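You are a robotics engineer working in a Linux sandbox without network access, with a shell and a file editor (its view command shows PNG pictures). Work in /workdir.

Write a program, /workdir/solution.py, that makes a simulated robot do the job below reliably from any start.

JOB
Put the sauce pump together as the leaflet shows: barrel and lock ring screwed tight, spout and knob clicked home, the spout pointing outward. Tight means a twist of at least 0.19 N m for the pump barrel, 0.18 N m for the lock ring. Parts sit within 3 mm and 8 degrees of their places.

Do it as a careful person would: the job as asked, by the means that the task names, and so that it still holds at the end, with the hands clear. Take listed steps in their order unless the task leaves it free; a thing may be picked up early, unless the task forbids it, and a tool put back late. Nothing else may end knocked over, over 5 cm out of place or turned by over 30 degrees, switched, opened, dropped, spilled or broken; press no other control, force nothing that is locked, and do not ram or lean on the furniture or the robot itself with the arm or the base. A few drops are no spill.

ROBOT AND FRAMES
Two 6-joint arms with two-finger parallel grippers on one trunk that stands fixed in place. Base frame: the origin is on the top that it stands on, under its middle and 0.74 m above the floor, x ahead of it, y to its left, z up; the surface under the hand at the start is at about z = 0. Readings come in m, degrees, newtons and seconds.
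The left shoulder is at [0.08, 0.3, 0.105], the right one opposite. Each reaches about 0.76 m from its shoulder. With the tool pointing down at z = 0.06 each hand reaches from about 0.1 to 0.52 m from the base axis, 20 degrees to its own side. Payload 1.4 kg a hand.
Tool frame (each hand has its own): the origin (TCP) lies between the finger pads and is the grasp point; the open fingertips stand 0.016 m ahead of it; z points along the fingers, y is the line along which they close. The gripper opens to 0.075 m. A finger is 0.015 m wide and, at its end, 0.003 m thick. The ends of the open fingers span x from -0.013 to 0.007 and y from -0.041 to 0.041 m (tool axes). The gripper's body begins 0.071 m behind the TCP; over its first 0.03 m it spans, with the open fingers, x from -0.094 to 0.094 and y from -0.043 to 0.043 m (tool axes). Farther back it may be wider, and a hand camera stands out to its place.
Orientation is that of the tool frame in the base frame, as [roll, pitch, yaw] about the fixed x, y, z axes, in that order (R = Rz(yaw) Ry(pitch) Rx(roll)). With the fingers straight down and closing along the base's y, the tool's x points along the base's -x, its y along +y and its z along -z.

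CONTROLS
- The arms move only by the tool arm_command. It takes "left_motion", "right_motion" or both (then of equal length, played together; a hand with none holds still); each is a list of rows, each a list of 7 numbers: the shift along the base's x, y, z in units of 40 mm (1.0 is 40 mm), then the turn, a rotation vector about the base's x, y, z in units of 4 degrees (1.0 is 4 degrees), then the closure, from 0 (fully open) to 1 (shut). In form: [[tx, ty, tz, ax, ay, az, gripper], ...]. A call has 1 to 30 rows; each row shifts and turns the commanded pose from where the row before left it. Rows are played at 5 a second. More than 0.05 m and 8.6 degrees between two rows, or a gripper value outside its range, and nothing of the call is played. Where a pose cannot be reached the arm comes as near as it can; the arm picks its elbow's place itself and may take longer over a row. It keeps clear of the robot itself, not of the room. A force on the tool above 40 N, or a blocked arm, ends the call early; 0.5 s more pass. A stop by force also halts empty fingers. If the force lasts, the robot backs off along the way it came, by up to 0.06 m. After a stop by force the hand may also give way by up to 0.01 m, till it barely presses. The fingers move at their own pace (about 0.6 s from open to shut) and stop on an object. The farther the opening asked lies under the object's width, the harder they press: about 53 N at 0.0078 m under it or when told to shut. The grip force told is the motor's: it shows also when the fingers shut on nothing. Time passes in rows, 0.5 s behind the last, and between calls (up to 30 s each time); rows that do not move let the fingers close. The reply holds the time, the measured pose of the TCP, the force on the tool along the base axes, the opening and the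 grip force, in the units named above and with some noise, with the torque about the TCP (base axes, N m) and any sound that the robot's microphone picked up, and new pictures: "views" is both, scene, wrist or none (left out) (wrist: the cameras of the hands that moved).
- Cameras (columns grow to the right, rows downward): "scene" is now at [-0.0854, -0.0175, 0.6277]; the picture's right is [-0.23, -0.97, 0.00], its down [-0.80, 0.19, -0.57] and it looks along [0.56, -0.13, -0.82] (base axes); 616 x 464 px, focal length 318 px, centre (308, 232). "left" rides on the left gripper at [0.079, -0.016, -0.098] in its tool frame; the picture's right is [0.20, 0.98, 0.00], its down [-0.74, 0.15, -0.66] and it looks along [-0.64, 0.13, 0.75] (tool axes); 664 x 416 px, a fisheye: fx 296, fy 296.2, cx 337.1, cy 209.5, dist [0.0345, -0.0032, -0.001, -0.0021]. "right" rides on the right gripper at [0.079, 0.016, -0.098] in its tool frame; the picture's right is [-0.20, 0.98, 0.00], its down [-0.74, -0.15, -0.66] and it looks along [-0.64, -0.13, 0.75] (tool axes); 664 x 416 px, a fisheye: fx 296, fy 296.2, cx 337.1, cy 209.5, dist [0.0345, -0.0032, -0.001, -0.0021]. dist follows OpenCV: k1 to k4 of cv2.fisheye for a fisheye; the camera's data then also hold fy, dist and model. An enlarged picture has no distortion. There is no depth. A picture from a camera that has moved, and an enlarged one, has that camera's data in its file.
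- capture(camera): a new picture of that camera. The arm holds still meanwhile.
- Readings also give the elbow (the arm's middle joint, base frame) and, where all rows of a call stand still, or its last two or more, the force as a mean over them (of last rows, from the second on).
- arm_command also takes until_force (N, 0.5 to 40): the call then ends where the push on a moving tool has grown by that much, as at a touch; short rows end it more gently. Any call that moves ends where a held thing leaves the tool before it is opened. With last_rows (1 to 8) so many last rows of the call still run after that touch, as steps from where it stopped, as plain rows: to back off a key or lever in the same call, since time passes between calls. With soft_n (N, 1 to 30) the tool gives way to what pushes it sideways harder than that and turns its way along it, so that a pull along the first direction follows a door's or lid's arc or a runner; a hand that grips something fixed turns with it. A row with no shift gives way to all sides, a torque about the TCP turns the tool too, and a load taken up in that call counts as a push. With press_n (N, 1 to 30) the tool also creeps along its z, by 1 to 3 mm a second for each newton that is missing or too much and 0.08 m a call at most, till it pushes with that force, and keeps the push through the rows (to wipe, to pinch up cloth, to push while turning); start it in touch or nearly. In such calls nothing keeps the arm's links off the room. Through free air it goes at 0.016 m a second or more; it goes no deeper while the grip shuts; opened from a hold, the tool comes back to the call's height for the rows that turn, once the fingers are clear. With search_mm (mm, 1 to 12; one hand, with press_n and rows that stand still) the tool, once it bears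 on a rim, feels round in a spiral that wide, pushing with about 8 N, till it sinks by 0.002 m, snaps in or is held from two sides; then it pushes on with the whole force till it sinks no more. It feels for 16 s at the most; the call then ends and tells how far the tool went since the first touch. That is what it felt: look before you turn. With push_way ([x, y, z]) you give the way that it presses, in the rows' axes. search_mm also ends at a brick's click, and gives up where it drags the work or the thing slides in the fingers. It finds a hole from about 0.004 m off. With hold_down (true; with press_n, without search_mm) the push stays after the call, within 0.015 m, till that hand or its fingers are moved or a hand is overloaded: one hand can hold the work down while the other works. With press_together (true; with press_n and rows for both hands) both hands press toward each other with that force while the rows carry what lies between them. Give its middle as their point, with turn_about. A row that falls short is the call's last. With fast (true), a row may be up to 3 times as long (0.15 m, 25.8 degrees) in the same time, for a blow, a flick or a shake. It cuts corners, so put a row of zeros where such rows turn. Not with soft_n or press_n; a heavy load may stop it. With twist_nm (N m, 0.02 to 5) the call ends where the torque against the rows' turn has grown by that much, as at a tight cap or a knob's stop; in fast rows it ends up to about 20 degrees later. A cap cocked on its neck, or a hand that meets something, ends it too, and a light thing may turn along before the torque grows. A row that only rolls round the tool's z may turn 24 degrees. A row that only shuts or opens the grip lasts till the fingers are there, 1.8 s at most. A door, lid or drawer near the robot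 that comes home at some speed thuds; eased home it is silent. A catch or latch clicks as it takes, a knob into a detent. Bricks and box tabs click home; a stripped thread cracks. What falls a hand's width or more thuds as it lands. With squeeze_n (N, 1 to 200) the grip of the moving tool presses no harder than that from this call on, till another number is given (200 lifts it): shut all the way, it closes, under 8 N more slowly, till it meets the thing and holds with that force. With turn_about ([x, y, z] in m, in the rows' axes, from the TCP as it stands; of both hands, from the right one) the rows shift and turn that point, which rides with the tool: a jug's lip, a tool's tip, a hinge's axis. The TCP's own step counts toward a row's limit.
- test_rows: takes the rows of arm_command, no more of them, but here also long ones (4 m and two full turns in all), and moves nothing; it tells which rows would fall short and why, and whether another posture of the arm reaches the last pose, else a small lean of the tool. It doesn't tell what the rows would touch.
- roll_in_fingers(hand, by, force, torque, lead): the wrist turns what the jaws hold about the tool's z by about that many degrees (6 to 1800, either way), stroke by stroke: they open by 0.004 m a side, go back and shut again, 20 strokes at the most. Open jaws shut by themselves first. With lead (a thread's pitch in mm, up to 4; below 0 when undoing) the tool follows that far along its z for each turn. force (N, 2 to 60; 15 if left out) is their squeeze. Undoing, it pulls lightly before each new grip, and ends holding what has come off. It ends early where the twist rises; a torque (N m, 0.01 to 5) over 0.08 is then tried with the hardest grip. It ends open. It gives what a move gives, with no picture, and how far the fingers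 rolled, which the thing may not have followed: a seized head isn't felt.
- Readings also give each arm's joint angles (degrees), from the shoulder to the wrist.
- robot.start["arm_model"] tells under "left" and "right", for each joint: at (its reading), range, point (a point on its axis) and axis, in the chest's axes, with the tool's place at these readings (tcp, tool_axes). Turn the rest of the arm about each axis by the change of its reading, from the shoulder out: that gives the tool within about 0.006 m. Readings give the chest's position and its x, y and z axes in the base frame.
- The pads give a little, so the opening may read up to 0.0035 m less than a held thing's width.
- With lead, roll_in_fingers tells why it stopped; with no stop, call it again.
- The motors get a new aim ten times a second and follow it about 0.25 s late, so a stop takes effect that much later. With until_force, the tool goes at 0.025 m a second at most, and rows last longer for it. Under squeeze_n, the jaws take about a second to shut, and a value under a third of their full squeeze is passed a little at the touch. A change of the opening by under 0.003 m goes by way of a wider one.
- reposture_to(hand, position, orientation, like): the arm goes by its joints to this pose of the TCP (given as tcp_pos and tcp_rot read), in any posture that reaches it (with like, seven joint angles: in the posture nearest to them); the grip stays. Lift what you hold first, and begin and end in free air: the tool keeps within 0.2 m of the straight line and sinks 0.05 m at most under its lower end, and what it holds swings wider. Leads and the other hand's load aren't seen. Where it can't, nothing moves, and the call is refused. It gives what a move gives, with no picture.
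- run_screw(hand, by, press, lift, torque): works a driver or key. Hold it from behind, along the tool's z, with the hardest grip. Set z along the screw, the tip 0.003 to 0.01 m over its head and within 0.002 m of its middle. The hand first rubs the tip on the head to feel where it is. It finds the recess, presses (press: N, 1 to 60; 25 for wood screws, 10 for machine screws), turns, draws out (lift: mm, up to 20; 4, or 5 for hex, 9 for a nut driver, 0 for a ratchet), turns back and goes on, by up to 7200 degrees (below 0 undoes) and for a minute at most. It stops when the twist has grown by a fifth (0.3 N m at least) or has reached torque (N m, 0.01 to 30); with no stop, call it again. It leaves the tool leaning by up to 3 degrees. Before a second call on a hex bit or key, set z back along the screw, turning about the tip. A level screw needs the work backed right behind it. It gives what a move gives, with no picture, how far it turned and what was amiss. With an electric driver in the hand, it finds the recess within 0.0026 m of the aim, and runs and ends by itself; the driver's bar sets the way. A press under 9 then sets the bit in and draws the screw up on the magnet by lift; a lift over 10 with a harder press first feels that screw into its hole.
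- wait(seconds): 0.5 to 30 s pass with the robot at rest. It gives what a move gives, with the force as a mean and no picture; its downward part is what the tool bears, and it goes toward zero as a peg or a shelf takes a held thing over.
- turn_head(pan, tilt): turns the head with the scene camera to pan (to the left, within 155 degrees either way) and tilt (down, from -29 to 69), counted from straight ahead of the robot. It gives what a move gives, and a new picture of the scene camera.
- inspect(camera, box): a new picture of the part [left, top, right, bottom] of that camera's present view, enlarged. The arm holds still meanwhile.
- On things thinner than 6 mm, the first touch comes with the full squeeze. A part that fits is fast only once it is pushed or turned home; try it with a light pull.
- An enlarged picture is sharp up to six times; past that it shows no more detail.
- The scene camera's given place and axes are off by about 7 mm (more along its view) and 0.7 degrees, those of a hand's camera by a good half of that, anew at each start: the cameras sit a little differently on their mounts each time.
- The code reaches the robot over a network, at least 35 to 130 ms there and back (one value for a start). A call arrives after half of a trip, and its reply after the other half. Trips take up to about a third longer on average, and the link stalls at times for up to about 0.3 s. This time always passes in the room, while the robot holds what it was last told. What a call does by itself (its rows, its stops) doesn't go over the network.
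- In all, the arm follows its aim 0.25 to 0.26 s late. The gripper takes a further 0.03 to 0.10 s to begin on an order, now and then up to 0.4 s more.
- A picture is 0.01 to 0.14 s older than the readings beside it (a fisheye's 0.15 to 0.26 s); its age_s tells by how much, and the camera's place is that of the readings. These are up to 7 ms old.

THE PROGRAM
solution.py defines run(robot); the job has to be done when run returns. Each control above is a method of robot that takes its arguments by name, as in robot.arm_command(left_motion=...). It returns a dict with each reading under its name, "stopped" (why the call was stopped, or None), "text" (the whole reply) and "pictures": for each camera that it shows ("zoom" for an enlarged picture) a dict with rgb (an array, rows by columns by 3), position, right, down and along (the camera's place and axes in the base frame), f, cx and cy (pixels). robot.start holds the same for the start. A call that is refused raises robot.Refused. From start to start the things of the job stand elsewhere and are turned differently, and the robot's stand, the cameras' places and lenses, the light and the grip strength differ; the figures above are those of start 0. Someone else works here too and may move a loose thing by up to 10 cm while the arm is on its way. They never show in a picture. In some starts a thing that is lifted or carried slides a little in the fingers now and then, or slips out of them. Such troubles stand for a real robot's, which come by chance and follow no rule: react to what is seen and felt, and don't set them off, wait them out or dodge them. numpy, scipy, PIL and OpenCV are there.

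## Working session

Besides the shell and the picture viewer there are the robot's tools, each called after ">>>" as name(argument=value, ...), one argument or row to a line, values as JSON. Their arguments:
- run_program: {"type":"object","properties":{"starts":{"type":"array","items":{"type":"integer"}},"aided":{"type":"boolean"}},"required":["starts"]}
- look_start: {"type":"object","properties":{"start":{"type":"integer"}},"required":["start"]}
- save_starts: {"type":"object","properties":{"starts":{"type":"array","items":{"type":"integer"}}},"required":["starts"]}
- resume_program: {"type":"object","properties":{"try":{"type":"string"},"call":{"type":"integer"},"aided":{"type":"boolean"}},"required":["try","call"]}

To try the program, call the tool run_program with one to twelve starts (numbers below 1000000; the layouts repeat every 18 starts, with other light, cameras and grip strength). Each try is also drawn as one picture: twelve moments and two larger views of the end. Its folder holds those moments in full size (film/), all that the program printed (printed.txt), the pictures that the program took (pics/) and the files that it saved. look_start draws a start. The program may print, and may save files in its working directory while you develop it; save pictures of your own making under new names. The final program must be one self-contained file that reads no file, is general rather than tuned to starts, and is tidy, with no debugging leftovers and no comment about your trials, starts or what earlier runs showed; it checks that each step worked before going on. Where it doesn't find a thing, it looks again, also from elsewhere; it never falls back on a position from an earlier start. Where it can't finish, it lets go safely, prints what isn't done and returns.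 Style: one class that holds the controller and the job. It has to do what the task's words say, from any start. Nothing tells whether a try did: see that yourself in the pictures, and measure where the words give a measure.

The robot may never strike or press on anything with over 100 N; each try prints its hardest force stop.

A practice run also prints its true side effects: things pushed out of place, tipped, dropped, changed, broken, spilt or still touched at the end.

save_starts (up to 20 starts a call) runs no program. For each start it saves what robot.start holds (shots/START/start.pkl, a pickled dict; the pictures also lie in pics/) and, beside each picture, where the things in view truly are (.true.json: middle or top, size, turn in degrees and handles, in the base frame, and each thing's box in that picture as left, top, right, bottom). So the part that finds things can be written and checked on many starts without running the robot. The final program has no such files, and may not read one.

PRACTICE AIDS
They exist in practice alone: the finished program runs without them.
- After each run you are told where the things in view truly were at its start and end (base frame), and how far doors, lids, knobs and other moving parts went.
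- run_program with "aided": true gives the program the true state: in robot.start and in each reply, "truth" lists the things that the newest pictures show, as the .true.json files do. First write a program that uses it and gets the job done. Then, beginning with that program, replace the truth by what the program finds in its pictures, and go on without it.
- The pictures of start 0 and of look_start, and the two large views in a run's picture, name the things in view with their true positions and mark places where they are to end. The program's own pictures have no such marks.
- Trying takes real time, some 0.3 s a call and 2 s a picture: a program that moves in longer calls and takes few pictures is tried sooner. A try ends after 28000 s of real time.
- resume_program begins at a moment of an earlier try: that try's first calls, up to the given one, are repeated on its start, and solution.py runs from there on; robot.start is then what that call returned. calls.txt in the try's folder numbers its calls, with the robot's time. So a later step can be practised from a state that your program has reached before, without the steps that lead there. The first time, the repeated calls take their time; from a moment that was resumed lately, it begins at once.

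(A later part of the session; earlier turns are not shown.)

```bash
cd /workdir && cat src/70_handling* src/80_fitting* src/90_job*
```

```text
    # ------------------------------------------------------------ taking and placing

    def approaches(self, name, T, lift, obstacles=None):
        """The best approach to a part at T for each way of holding it that has one."""
        obstacles, places = self.obstacles([name]) if obstacles is None else obstacles, turned_copies(name, T)
        ways = {way: best_approach(self.arms[way.hand], name, places, grasp(name, *way[1:]), lift, obstacles)
                for way in map(Way._make, product(SIDE, GRIPS[name].turns, TILTS, range(len(GRIPS[name].xs))))}
        return {way: approach for way, approach in ways.items() if approach}

    def takes(self, name):
        """The approaches to a loose part, which is looked for if it has not been found."""
        if name not in self.parts:
            self.search(name)
        return self.approaches(name, self.parts[name], pick_lift(name))

    def held(self, hand):
        return self.tool(hand) @ self.load[hand].place

    def holding(self, hand, T, tool=None):
        """The tool's pose that puts the held part at T; a round part is turned as this tool pose, or the present one, has it."""
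        name, place, _ = self.load[hand]
        if is_round(name):
            T = T @ standing(0, 0, 0, heading(inverse(T) @ (self.tool(hand) if tool is None else tool) @ place))
        return T @ inverse(place)

    def measure_load(self, hand, picture=None):
        """Sees how the part sits in the fingers, in which it may have slid."""
        name, tool = self.load[hand].name, self.tool(hand)
        picture = picture or self.close_up(hand, apply(self.held(hand), SURFACES[name]))
        spread = (MM, 0.2 * MM, MM, 0.3 * DEG, 2 * DEG, 0.3 * DEG)
        T, score = self.fit_widely(picture, name, self.held(hand), spread, tool @ pose(p=(0, 0, 0.008)))
        if score > 0.25:
            self.load[hand] = self.load[hand]._replace(place=inverse(tool) @ T)

    def pick(self, hand, name, approach):
        """Looks at a part from above it, takes it and lifts it."""
        grip = GRIPS[name]
        self.set_opening(hand, approach.opening)
        self.hover(hand, shifted(approach.tool, UP * approach.lift))
        self.play(hand, [], rest=1)
        T = self.measure(hand, name, self.parts[name])
        if T is None:
            del self.parts[name]
            raise Trouble(f"the {name} is not where it was")
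        self.parts[name] = T
        place = pose(approach.place[:3, :3], T[:3, 3]) if is_round(name) else T
        approach = approach._replace(place=place, tool=place @ inverse(approach.place) @ approach.tool)
        self.move(hand, shifted(approach.tool, UP * approach.lift))
        self.settle(hand, approach.tool, 0.8 * MM)
        self.set_opening(hand, 0, squeeze_n=grip.force)
        self.play(hand, [], rest=2)
        if not -5 * MM < self.width(hand) - grip.width * MM < 3 * MM:
            raise Trouble(f"the fingers missed the {name}")
        place = inverse(self.tool(hand)) @ self.parts.pop(name)
        self.load[hand] = Load(name, shifted(place, (0, -apply(place, (grip.xs[0] * MM, 0, grip.low * MM))[1], 0)), approach)
        self.withdraw(hand)
        self.measure_load(hand)

    def hover_load(self, hand, approach):
        self.hover(hand, self.holding(hand, shifted(approach.place, UP * approach.lift), approach.tool))

    def release(self, hand, opening):
        self.parts[self.load[hand].name], self.load[hand] = self.held(hand), None
        self.set_opening(hand, opening)
        self.withdraw(hand)

    def set_down(self, hand, approach):
        """Stands the held part at a free place."""
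        name = self.load[hand].name
        self.hover_load(hand, approach)
        self.play(hand, [], rest=1)
        self.measure_load(hand)
        self.settle(hand, self.holding(hand, shifted(approach.place, UP * 4 * MM)), MM)
        self.move(hand, self.holding(hand, shifted(approach.place, -UP * MM)), MM, until_force=8, rest=1)
        self.release(hand, approach.opening)
        self.parts[name] = pose(standing(0, 0, 0, heading(self.parts[name]))[:3, :3], approach.place[:3, 3])
        T = self.measure(hand, name, self.parts[name])
        if T is None:
            raise Trouble(f"the {name} does not stand where it was put")
        self.parts[name] = T

    def free_places(self, name):
        """Standing poses with room round the part, out of the pump's way and in easy reach; the best first."""
        others, body = self.obstacles([name]), SURFACES[name][::5]
        low, tall = (cKDTree(others[others[:, 2] > z, :2]) for z in (-1, 0.05))
        best, found = np.array([0.3, 0.12 * np.sign(self.parts[name][1, 3])]), []
        for x, y, yaw in product(np.arange(0.12, 0.46, 0.03), np.arange(-0.36, 0.37, 0.03), range(0, 360, 360 if is_round(name) else 60)):
            T = standing(x, y, 0, yaw * DEG)
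            points = apply(T, body)[:, :2]
            room, hand_room = low.query(points)[0].min(), (low if top(name) > 0.05 else tall).query(points)[0].min()
            if room > 0.02 and (name == "foot" or not hinders(name, T, self.site)):
                found.append((norm(T[:2, 3] - best) + 5 * max(0.03 - room, 0) + 4 * max(0.06 - hand_room, 0) + 0.05 * self.chance.uniform(), T))
        return [T for _, T in sorted(found, key=lambda entry: entry[0])[:50]]

    def set_aside(self, name, onward=None):
        """Carries a part to a free place; if the approaches to its next place are given, to one that suits them."""
        takes = self.unblock(name)
        for place in self.free_places(name):
            puts = self.approaches(name, place, pick_lift(name))
            way = best_way(takes, puts)
            if way and (onward is None or best_way(puts, onward)):
                self.pick(way.hand, name, takes[way])
                return self.set_down(way.hand, puts[way])
        raise Trouble(f"there is no place to which the {name} can be moved")

    def unblock(self, name):
        """The approaches to a loose part, after neighbours that leave no room for the hand have been set aside."""
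        for _ in range(3):
            takes = self.takes(name)
            if takes:
                return takes
            loose = [part for part in self.parts if part not in (name, "stand", "spout", *self.fitted)]
            loose.sort(key=lambda part: norm(apply(self.parts[part], SURFACES[part]) - self.parts[name][:3, 3] - UP * 0.05).min())
            neighbour = next((part for part in loose[:3] if self.takes(part)), None)
            if neighbour is not None:
                self.set_aside(neighbour)
        raise Trouble(f"no hand gets at the {name}")

    def fetch(self, name, target, lift):
        """Takes a part so that it can go to the target, by way of another place if need be; gives the hand and its approach."""
        for _ in range(2):
            takes, puts = self.unblock(name), self.approaches(name, target, lift)
            way = best_way(takes, puts)
            if way:
                self.pick(way.hand, name, takes[way])
                return way.hand, puts[way]
            if not puts or name == "spout":
                break
            self.set_aside(name, puts)
        raise Trouble(f"no hand can bring the {name} to its place")

    # ------------------------------------------------------------ fitting and screwing

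    def at_seat(self, name, height):
        return self.parts["foot"] @ in_line(name, height)

    def entrance(self, name):
        """Where a part is held just before it enters: over the lid's hole, the plunger's rod or else its seat."""
        T = self.at_seat(name, SEATS[name].entry + 3)
        if name == "spout":
            T[:2, 3] = apply(self.parts["lid"], (SEATS[name].x * MM, 0, 0))[:2]
        elif SEATS[name].entry >= SEATS["ring"].entry:
            T[:2, 3] = apply(self.parts["plunger"], UP * top("plunger"))[:2]
        return T

    def view_work(self, hand, focus):
        """A hand's picture of the pump round a point, and of what the hand holds."""
        self.play(hand, [], rest=2)
        points = self.pump_points()
        load = [apply(self.held(hand), SURFACES[self.load[hand].name])] if self.load[hand] else []
        return self.close_up(hand, np.vstack([points[norm(points - focus) < 0.08], *load]))

    def align(self, hand, name):
        """Takes the held part to its entrance, guided by pictures that show both."""
        for _ in range(5):
            picture = self.view_work(hand, self.entrance(name)[:3, 3])
            self.measure_load(hand, picture)
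            self.fit_pump(picture, self.entrance(name)[:3, 3], (MM, MM, 0.3 * MM, 0.1 * DEG, 0.1 * DEG, 0.3 * DEG))
            goal = self.holding(hand, self.entrance(name))
            shift, turn = gap(self.tool(hand), goal)
            self.settle(hand, goal)
            if shift < 2 * MM and turn < 2 * DEG:
                return
        raise Trouble(f"the {name} cannot be lined up with its seat")

    def lower(self, hand, name):
        """Lowers the held part from its entrance, feeling for the way in where it sticks; tells whether it has arrived."""
        def left():
            return (self.held(hand) - self.at_seat(name, seat.let_go))[2, 3]

        seat, self.sounds = SEATS[name], ""
        beyond, force = 2 * MM * bool(seat.force), max(seat.force, 6)
        self.move(hand, self.holding(hand, shifted(self.at_seat(name, seat.let_go), -UP * beyond)), 1.5 * MM, until_force=force, rest=2)
        for _ in range(2):
            if left() > 2 * MM:
                self.play(hand, [], rest=2, press_n=5, search_mm=3, push_way=DOWN)
                self.move(hand, shifted(self.tool(hand), -UP * max(left() + beyond, 0)), 1.5 * MM, until_force=force, rest=2)
        if name in SNAPPED_PARTS and left() < 4 * MM and not self.sounds:
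            self.play(hand, [], rest=10, press_n=18, push_way=DOWN)
        return left() < 2 * MM

    def insert(self, name):
        """Takes a part, lines it up with its seat and puts it in."""
        seat = SEATS[name]
        hand, put = self.fetch(name, self.at_seat(name, seat.let_go), seat_lift(name))
        self.hover_load(hand, put)
        for _ in range(3):
            self.align(hand, name)
            if self.lower(hand, name):
                self.release(hand, put.opening)
                self.fitted[name] = in_line(name, seat.let_go if name in SCREWED_PARTS else seat.home)
                self.place_pump(self.parts["foot"])
                return
            self.move(hand, shifted(self.tool(hand), UP * (self.entrance(name) - self.held(hand))[2, 3]), 0.003)
        raise Trouble(f"the {name} does not go in")

    def turn(self, hand, axis, angle, step, **options):
        """Turns the hand about the upright line through axis; tells how far it turned."""
        start, count, about = self.tool(hand), int(abs(angle) / step) + 1, standing(*axis[:2])
        self.play(hand, [joints_for(self.arms[hand], about @ standing(0, 0, 0, angle * share) @ inverse(about) @ start)
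                         for share in np.arange(1, count + 1) / count], rest=2, **options)
        return wrapped(heading(self.tool(hand)) - heading(start) - angle / 2) + angle / 2

    def sweep(self, hand, name, tilt):
        """The longest range of turns through which the hand can screw the part: its start and its length in degrees."""
        arm, obstacles, opening = self.arms[hand], self.obstacles([name]), GRIPS[name].width * MM + 0.009
        free = []
        for turn in range(0, 360, 10):
            tool = standing(*self.parts[name][:3, 3]) @ grasp(name, turn, tilt)
            q, high = joints_for(arm, tool), obstacles[obstacles[:, 2] > tool[2, 3] - 0.018]
            free.append(joint_room(q) > 4 * DEG and abs(q[5]) < 100 * DEG and hand_clearance(hand, tool, opening, high) > 6 * MM
                        and joint_room(joints_for(arm, shifted(tool, UP * pick_lift(name)))) > 0 and arm_clearance(hand, q, obstacles) > 0.012)
        lengths = [next((k for k in range(19) if not free[(first - k) % 36]), 19) - 1 for first in range(36)]
        first = int(np.argmax(lengths))
        return first * 10, lengths[first] * 10

    def regrip(self, hand, name, turn, tilt):
        """Sees where the pump has got to, and shuts the open fingers on one of its parts."""
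        focus = self.parts[name][:3, 3]
        self.fit_pump(self.view_work(hand, focus), focus, (2 * MM, 2 * MM, 0.3 * MM, 0.1 * DEG, 0.1 * DEG, 2 * DEG))
        self.site = standing(*self.parts["foot"][:2, 3], 0, heading(self.parts["foot"]))
        self.settle(hand, standing(*self.parts[name][:3, 3]) @ grasp(name, turn, tilt), 0.8 * MM)
        self.set_opening(hand, 0, squeeze_n=GRIPS[name].force)
        self.play(hand, [], rest=2)
        if not -5 * MM < self.width(hand) - GRIPS[name].width * MM < 3 * MM:
            raise Trouble(f"the fingers missed the {name}")

    def screw(self, name):
        """Screws a part that rests on its thread down in quick strokes. Once it is snug, a slow stroke tightens it,
        while the hand bears down so that the pump does not turn on the bench."""
        ways = [(hand, tilt, *self.sweep(hand, name, tilt)) for hand in SIDE for tilt in (0, 5, 10, 15)]
        hand, tilt, first, length = max(ways, key=lambda way: way[3] - 4 * way[1])
        if length < 50:
            raise Trouble(f"no hand has room to turn the {name}")
        opening, turn, snug = GRIPS[name].width * MM + 0.009, first, False
        self.set_opening(hand, opening + 0.004)
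        self.hover(hand, standing(*self.parts[name][:3, 3] + UP * pick_lift(name)) @ grasp(name, first, tilt))
        for _ in range(6 + 1300 // length):
            self.regrip(hand, name, turn, tilt)
            span, step, push, twist = (45, 2, 20, 0.33) if snug else (length, 7, 7, 0.15)
            axis = self.parts[name][:3, 3]
            self.play(hand, [], rest=4, press_n=push, push_way=DOWN)
            turned = -self.turn(hand, axis, -span * DEG, step * DEG, press_n=push, push_way=DOWN, twist_nm=twist) / DEG
            stopped = bool(self.state["stopped"])
            self.fitted[name] = in_line(name, max(self.fitted[name][2, 3] / MM - PITCH / MM * turned / 360, SEATS[name].home))
            self.set_opening(hand, opening)
            if snug and stopped:
                self.fitted[name] = in_line(name, SEATS[name].home)
                return self.withdraw(hand)
            snug, was = stopped, turn - turned
            turn = first - (length - 45) / 2 * snug
            self.turn(hand, axis, (turn - was) * DEG, 8 * DEG)
        raise Trouble(f"the {name} does not come tight")

    # ------------------------------------------------------------ the job

    def choose_site(self):
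        """The place for the pump that takes the least clearing, and to which the spout can be brought."""
        def effort(site):
            blockers = [name for name, T in self.parts.items() if name != "foot" and hinders(name, T, site)]
            fixed = "stand" in blockers or "spout" in blockers or awkwardness(site) > 1.01
            shift, turn = gap(site, self.parts["foot"])
            return 100 * fixed + len(blockers) + 0.7 * (shift > 0) + (turn / np.pi) ** 2 + 0.8 * awkwardness(site)

        takes = self.approaches("spout", self.parts["spout"], pick_lift("spout"), self.surroundings)
        for site in sorted(SITES + [self.parts["foot"]], key=effort):
            obstacles = np.vstack([self.surroundings, apply(site, built_before("spout"))])
            if best_way(takes, self.approaches("spout", site @ in_line("spout", SEATS["spout"].let_go), seat_lift("spout"), obstacles)):
                return site
        raise Trouble("there is no place to build the pump")

    def lay_foot(self):
        """Clears a place for the pump and stands the foot there."""
        for name in SEARCH_ORDER:
            if name not in self.parts:
                self.search(name)
        self.site = self.choose_site()
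        stays = self.site is self.parts["foot"]
        for name in SEATS:
            if hinders(name, self.parts[name], self.site):
                self.set_aside(name)
        if not stays:
            self.set_down(*self.fetch("foot", self.site, pick_lift("foot")))
        self.site, self.fitted = self.parts["foot"], {"foot": np.eye(4)}
        self.see_pump()

    def confirm(self, name):
        """Sees that a part sits at its place in the pump."""
        picture, home = self.see_pump(), self.site @ in_line(name, SEATS[name].home)
        if name in INNER_PARTS:
            return
        T, score = self.fit(picture, name, self.parts[name], (0.3 * MM, 0.3 * MM, 2 * MM, DEG, DEG, 0 if is_round(name) else 2 * DEG))
        shift, turn = gap(T, home)
        if score < 0.35 or shift > 2.5 * MM or (lean(T) if is_round(name) else turn) > 6 * DEG:
            raise Trouble(f"the {name} does not sit right")

    def install(self, name):
        if name not in self.fitted:
            self.insert(name)
        if name in SCREWED_PARTS:
            self.screw(name)
        self.confirm(name)

    def clear_hands(self):
        """Puts back what a hand holds, lets go of all else and parks the arms."""
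        for hand in SIDE:
            if self.load[hand]:
                self.withdraw(hand)
                self.set_down(hand, self.load[hand].source)
            elif not self.opening[hand]:
                self.set_opening(hand, self.width(hand) + 0.012)
            self.withdraw(hand)
        for hand in SIDE:
            self.park(hand)

    def persist(self, step, *arguments):
        """Does a step; after trouble, looks at the whole bench anew and tries again. Tells whether it worked."""
        for tries in range(TRIES):
            try:
                if tries:
                    self.clear_hands()
                if tries and self.spots is not None:
                    self.take_stock(mosaic(*self.tiles()))
                if tries and self.fitted:
                    self.see_pump()
                step(*arguments)
                return True
            except Trouble as trouble:
                print(f"Trouble: {trouble}.")
        return False

    def assemble(self):
        steps = [("finding the parts", self.survey)] + [(f"calibrating the {hand} arm", self.calibrate, hand) for hand in SIDE]
        steps += [("placing the foot", self.lay_foot)] + [(f"fitting the {name}", self.install, name) for name in SEATS]
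        while steps and self.persist(*steps[0][1:]):
            steps.pop(0)
        try:
            self.clear_hands()
        except Trouble as trouble:
            print(f"The arms are not parked: {trouble}.")
        print("Not done: " + ", ".join(step[0] for step in steps) + "." if steps else "The pump is put together.")


def run(robot):
    PumpAssembler(robot).assemble()
```

```bash
cd /workdir && cat src/50_planning*
```

```text
# ---------------------------------------------------------------- planning

Arm = namedtuple("Arm", "hand errors mount")
SAFE_LEVEL = 0.13
SURFACES = {name: surface(shape) for name, shape in SHAPES.items()}
FIXTURE_POINTS = np.vstack([apply(T, surface(shape, 0.015)) for shape, T in FIXTURES])
HAND_CORNERS = MM * np.array([(x, y, z) for y in (-50, 50) for x, z in ((-94, -58), (8, -58))]
                             + [(x, 0, z) for x, z in ((84, -76), (104, -84), (112, -104), (-92, -58), (-33, -17))])


def tool_pose(arm, q):
    """Where the fingers truly are at these joint readings."""
    return camera_pose(arm.hand, arm.errors, q, gravity_load(arm.hand, q)) @ inverse(arm.mount)


def joints_for(arm, T):
    """The joint readings at which the fingers truly are at T."""
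    drawn = inverse(nudge(arm.errors[:6])) @ T @ arm.mount @ inverse(nominal_mount(arm.hand) @ nudge(arm.errors[18:]))
    q = joint_angles(arm.hand, drawn) - arm.errors[6:12]
    return q - arm.errors[12:18] * gravity_load(arm.hand, q)


def joint_room(q):
    return np.minimum(q - JOINT_LOW, JOINT_HIGH - q).min()


def between(A, B, share):
    """The pose at this share of the straight way from A to B."""
    turn = rotation(share * rotation_vector(B[:3, :3] @ A[:3, :3].T))
    return pose(turn @ A[:3, :3], A[:3, 3] + share * (B - A)[:3, 3])


def gap(A, B):
    """The distance and the angle between two poses."""
    return norm((B - A)[:3, 3]), norm(rotation_vector(B[:3, :3] @ A[:3, :3].T))


def hand_clearance(hand, T, opening, obstacles, load=None):
    """How far the fingers, the gripper's body and the load keep from obstacle points; 0.03 if farther."""
    local = apply(inverse(T), obstacles)
    near = local[(np.abs(local - (0.008, 0, -0.09)) < (0.135, 0.11, 0.135)).all(1)]
    gaps = [finger_distance(near, opening), body_distance(hand, near) - 3 * MM, apply(T, HAND_CORNERS)[:, 2] - 3 * MM]
    if load is not None:
        shape, local = SHAPES[load.name], apply(inverse(load.place), local)
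        gaps.append(distance(shape._replace(bores=()), local[norm(local) < extent(shape) + 0.03]))
    return np.concatenate(gaps).min(initial=0.03)


def arm_clearance(hand, q, obstacles):
    """How far the forearm and the wrist keep from obstacle points, and the hand from the upper arm."""
    frames = link_frames(hand, q)
    lift, elbow, pitch, wrist = (F[:3, 3] for F in frames[1:5])
    high = obstacles[obstacles[:, 2] > min(pitch[2], wrist[2]) - 0.13]
    rods = ((elbow, pitch, 0.04), (pitch, wrist, 0.036), (wrist, apply(frames[4], (-0.065, 0, 0)), 0.033))
    own = rod_distance(apply(frames[-1], HAND_CORNERS), lift, elbow, 0.045)
    return np.concatenate([rod_distance(high, *rod) for rod in rods] + [own]).min(initial=0.03)


def travel_clearance(arm, q, opening, obstacles, load):
    """The least gap at these joint readings, the bench included."""
    T = tool_pose(arm, q)
    lowest = apply(T, [(x, y * (opening / 2 + 0.003), FINGER_TIP) for x in (-0.007, 0.007) for y in (-1, 1)])[:, 2].min()
    if load is not None:
        lowest = min(lowest, apply(T @ load.place, SURFACES[load.name])[:, 2].min())
    return min(lowest, hand_clearance(arm.hand, T, opening, obstacles, load), arm_clearance(arm.hand, q, obstacles))


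def joint_steps(hand, knots, step):
    """Joint angles along the knots, so close that no part of the hand goes much farther than step."""
    path = []
    for a, b in zip(knots, knots[1:]):
        shift, turn = gap(link_frames(hand, a)[-1], link_frames(hand, b)[-1])
        count = int(max(shift, 0.22 * turn, 0.2 * np.abs(b - a).max(), 0.35 * abs(b[0] - a[0])) / step) + 1
        path += list(a + (b - a) * np.arange(1, count + 1)[:, None] / count)
    return path


def free_way(arm, start, goal, opening, obstacles, load):
    """Knots of a way in joint space that keeps clear of the obstacles, or None. An empty hand goes above all
    loose parts if it can, since they may be moved; a load goes low, since it may fall."""
    def clearance(q):
        return travel_clearance(arm, q, opening, obstacles, load)

    def clear(a, b):
        steps = joint_steps(arm.hand, [a, b], 0.01)
        for q in steps[len(steps) // 2::4] + steps:
            places = link_frames(arm.hand, q)[-1][:3, 3]
            if clearance(q) < min([0.016] + [room - MM + 0.1 * norm(places - end) for end, room in ends]):
                return False
        return True

    def raised(q, height):
        return np.clip(joints_for(arm, shifted(tool_pose(arm, q), UP * height)), JOINT_LOW + DEG, JOINT_HIGH - DEG)

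    ends = [(link_frames(arm.hand, q)[-1][:3, 3], clearance(q)) for q in (start, goal)]
    heights = [tool_pose(arm, q)[2, 3] for q in (start, goal)]
    levels = sorted(min(heights) + np.arange(0, 0.35, 0.025), key=lambda level: load is None and level < SAFE_LEVEL)
    ways = [[start, *(raised(q, level - z) for q, z in zip((start, goal), heights) if z < level), goal] for level in levels]
    chance = np.random.default_rng(0)
    for _ in range(150):
        sway = chance.normal(size=6) * (20, 20, 12, 8, 5, 20) * DEG
        vias = [raised(q, chance.uniform(0, 0.15)) + sway * chance.uniform() for q in (start, goal)]
        ways.append([start, *np.clip(vias, JOINT_LOW + DEG, JOINT_HIGH - DEG), goal])
    return next((way for way in ways if all(clear(a, b) for a, b in zip(way, way[1:]))), None)


# Where the fingers take a part: between two heights, across a width (mm), with a force (N), turned against it by one
# of some angles, and at one of some x on its own axes, of which the first is the best.
Grip = namedtuple("Grip", "low high width force turns xs", defaults=((0,), (0,)))
GRIPS = {"foot": Grip(2.5, 16, 56, 45, (0, 180), (26, 2, 50)), "large ball": Grip(2.5, 16.5, 19, 15), "small ball": Grip(2, 11, 13, 15),
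         "barrel": Grip(72, 99, 37, 45), "spring": Grip(18, 35, 28, 15), "plunger": Grip(68, 97, 12, 25),
         "gasket": Grip(2, 7, 52, 15), "lid": Grip(5, 13, 50, 35, range(0, 360, 15)), "spout": Grip(86, 110, 18, 45, (0, 180)),
         "ring": Grip(3, 18, 49, 35), "collar": Grip(2, 9, 24, 15), "second collar": Grip(2, 9, 24, 15), "knob": Grip(4, 20, 34, 35)}
PITCH = 0.002
# Where a part goes, in the order of the leaflet and in the foot's frame: at x, with its underside at these heights
# (mm). It comes sideways at a height that clears the pump, has to be in line at its entry, is let go at another height
# and ends at its home. It is pushed on with a force (N), or drops the last of the way if that is 0.
Seat = namedtuple("Seat", "x clear entry let_go home force")
SEATS = {"large ball": Seat(0, 30, 30, 29.5, 12, 0), "small ball": Seat(58, 45, 45, 44.5, 18, 0),
         "barrel": Seat(0, 30, 30, 24, 18, 7), "spring": Seat(0, 118, 118, 103, 30, 0), "plunger": Seat(0, 118, 118, 66, 66, 6),
         "gasket": Seat(0, 165, 118, 86, 86, 6), "lid": Seat(0, 165, 118, 94, 94, 6), "spout": Seat(58, 97, 97, 32, 32, 8),
         "ring": Seat(0, 165, 150, 114, 108, 6), "collar": Seat(0, 165, 165, 130, 127, 0),
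         "second collar": Seat(0, 165, 165, 140, 137, 0), "knob": Seat(0, 165, 165, 155, 155, 8)}
INNER_PARTS, SCREWED_PARTS, SNAPPED_PARTS = ("large ball", "small ball", "spring"), ("barrel", "ring"), ("spout", "knob")
# How far a fitted part may sit off its place, along and about its own axes.
PLAY = {"plunger": (0.2 * MM, 0.2 * MM, 0.2 * MM, DEG, DEG, 0), "lid": (0.3 * MM, 0.3 * MM, 0.2 * MM, 0.2 * DEG, 0.2 * DEG, 2 * DEG),
        "spout": (0.2 * MM, 0.2 * MM, 0.2 * MM, 0.3 * DEG, 0.3 * DEG, 2 * DEG)}
TILTS = (0, 10, 15, 20, 30, -10)
Way = namedtuple("Way", "hand turn tilt hold")
Approach = namedtuple("Approach", "merit place tool opening lift")
Load = namedtuple("Load", "name place source")      # a held part, its pose in the tool frame, the approach that took it


def is_round(name):
    return len(GRIPS[name].turns) == 1


def top(name):
    return SURFACES[name][:, 2].max()


def grasp(name, turn, tilt, hold=0):
    """The tool's pose in the frame of a part that it holds with the jaws level."""
    grip, R = GRIPS[name], tool_axes(turn * DEG, tilt * DEG)
    middle = (grip.low + min(grip.high, grip.low + 20)) / 2 * MM
    height = grip.low * MM - min(R[2] @ (x, 0, FINGER_TIP) for x in (-0.005, 0.005))
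    along = (middle - height + R[2, 0] * MM) / R[2, 2]
    return pose(R, np.array([grip.xs[hold] * MM, 0, middle]) - R @ (-MM, 0, along))


def turned_copies(name, T):
    """The poses that are as good as T for this part."""
    return [T @ standing(0, 0, 0, yaw * DEG) for yaw in (range(0, 360, 15) if is_round(name) else (0,))]


def posture_merit(arm, T, lift):
    """How easy it is for the arm to come straight down onto T; None if it cannot."""
    low, high = joints_for(arm, T), joints_for(arm, shifted(T, UP * lift))
    room = min(joint_room(low), joint_room(high))
    return None if room < 1.5 * DEG else min(room / (12 * DEG), 1) - 0.4 * abs(low[4]) - 0.25 * abs(low[5])


def best_approach(arm, name, places, held, lift, obstacles, spares=(0.016, 0.008)):
    """Of the part's places, the one where the arm can best open and shut its fingers on it, and rise by lift."""
    width, best = GRIPS[name].width * MM, None
    near = obstacles[norm(obstacles[:, :2] - places[0][:2, 3]) < 0.3]
    merits = [(posture_merit(arm, place @ held, lift), k) for k, place in enumerate(places)]
    for merit, k in sorted((entry for entry in merits if entry[0] is not None), reverse=True):
        if best is not None and merit + 2 < best.merit:
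            break
        T = places[k] @ held
        if arm_clearance(arm.hand, joints_for(arm, T), obstacles) < 0.012:
            continue
        for spare in spares:
            room = min(hand_clearance(arm.hand, shifted(T, UP * z), opening, near)
                       for z, opening in ((0, width), (0, width + spare), (lift / 2, width + spare), (lift, width + spare)))
            total = merit + 1.5 * min(room / 0.012, 1) + 0.5 * spare / spares[0]
            if room > 2 * MM and (best is None or total > best.merit):
                best = Approach(total, places[k], T, width + spare, lift)
            if room > 0.012:
                break
    return best


def best_way(takes, puts):
    """The way of holding a part that suits both sets of approaches best, or None."""
    return max((way for way in takes if way in puts), default=None,
               key=lambda way: takes[way].merit + puts[way].merit - abs(way.tilt) / 20 - 2 * bool(way.hold))


def pick_lift(name):
    """How far the fingers rise from their grip to be clear of the part."""
    return top(name) - GRIPS[name].low * MM + 0.015


def seat_lift(name):
    return max((SEATS[name].clear - SEATS[name].let_go + 10) * MM, pick_lift(name))


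def in_line(name, height):
    """The pose, in the foot's frame, of a part in line with its seat at this height in mm."""
    return standing(SEATS[name].x * MM, 0, height * MM)


def built_before(name):
    """Points on the pump, in the foot's frame, as it stands when this part's turn has come."""
    earlier = list(SEATS)[:list(SEATS).index(name)]
    return np.vstack([SURFACES["foot"]] + [apply(in_line(part, SEATS[part].home), SURFACES[part]) for part in earlier])


TOWERS = {name: cKDTree(points[points[:, 2] > 0.05, :2]) for name in SEATS for points in [built_before(name)]}
SITES = [standing(x, y, 0, yaw * DEG) for x, y, yaw
         in product(np.arange(0.16, 0.29, 0.02), np.arange(-0.06, 0.07, 0.02), (-110, -90, -70, 70, 90, 110))]


def hinders(name, T, site):
    """Whether a loose part is too near to this site for the work there, or to be taken when its turn has come."""
    local = inverse(site) @ T
    room = floor_distance([(SHAPES["foot"], np.eye(4))], apply(local, SURFACES[name][::3])).min()
    return room < (0.06 if top(name) > 0.05 else 0.02) or (name in TOWERS and TOWERS[name].query(local[:2, 3])[0] < 0.065)


def awkwardness(site):
    """0 for the site at which both arms work best, and about 1 at the edge of those that will do."""
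    return max(abs(site[0, 3] - 0.22) / 0.06, abs(site[1, 3]) / 0.06, abs(abs(heading(site)) - 90 * DEG) / (20 * DEG))
```

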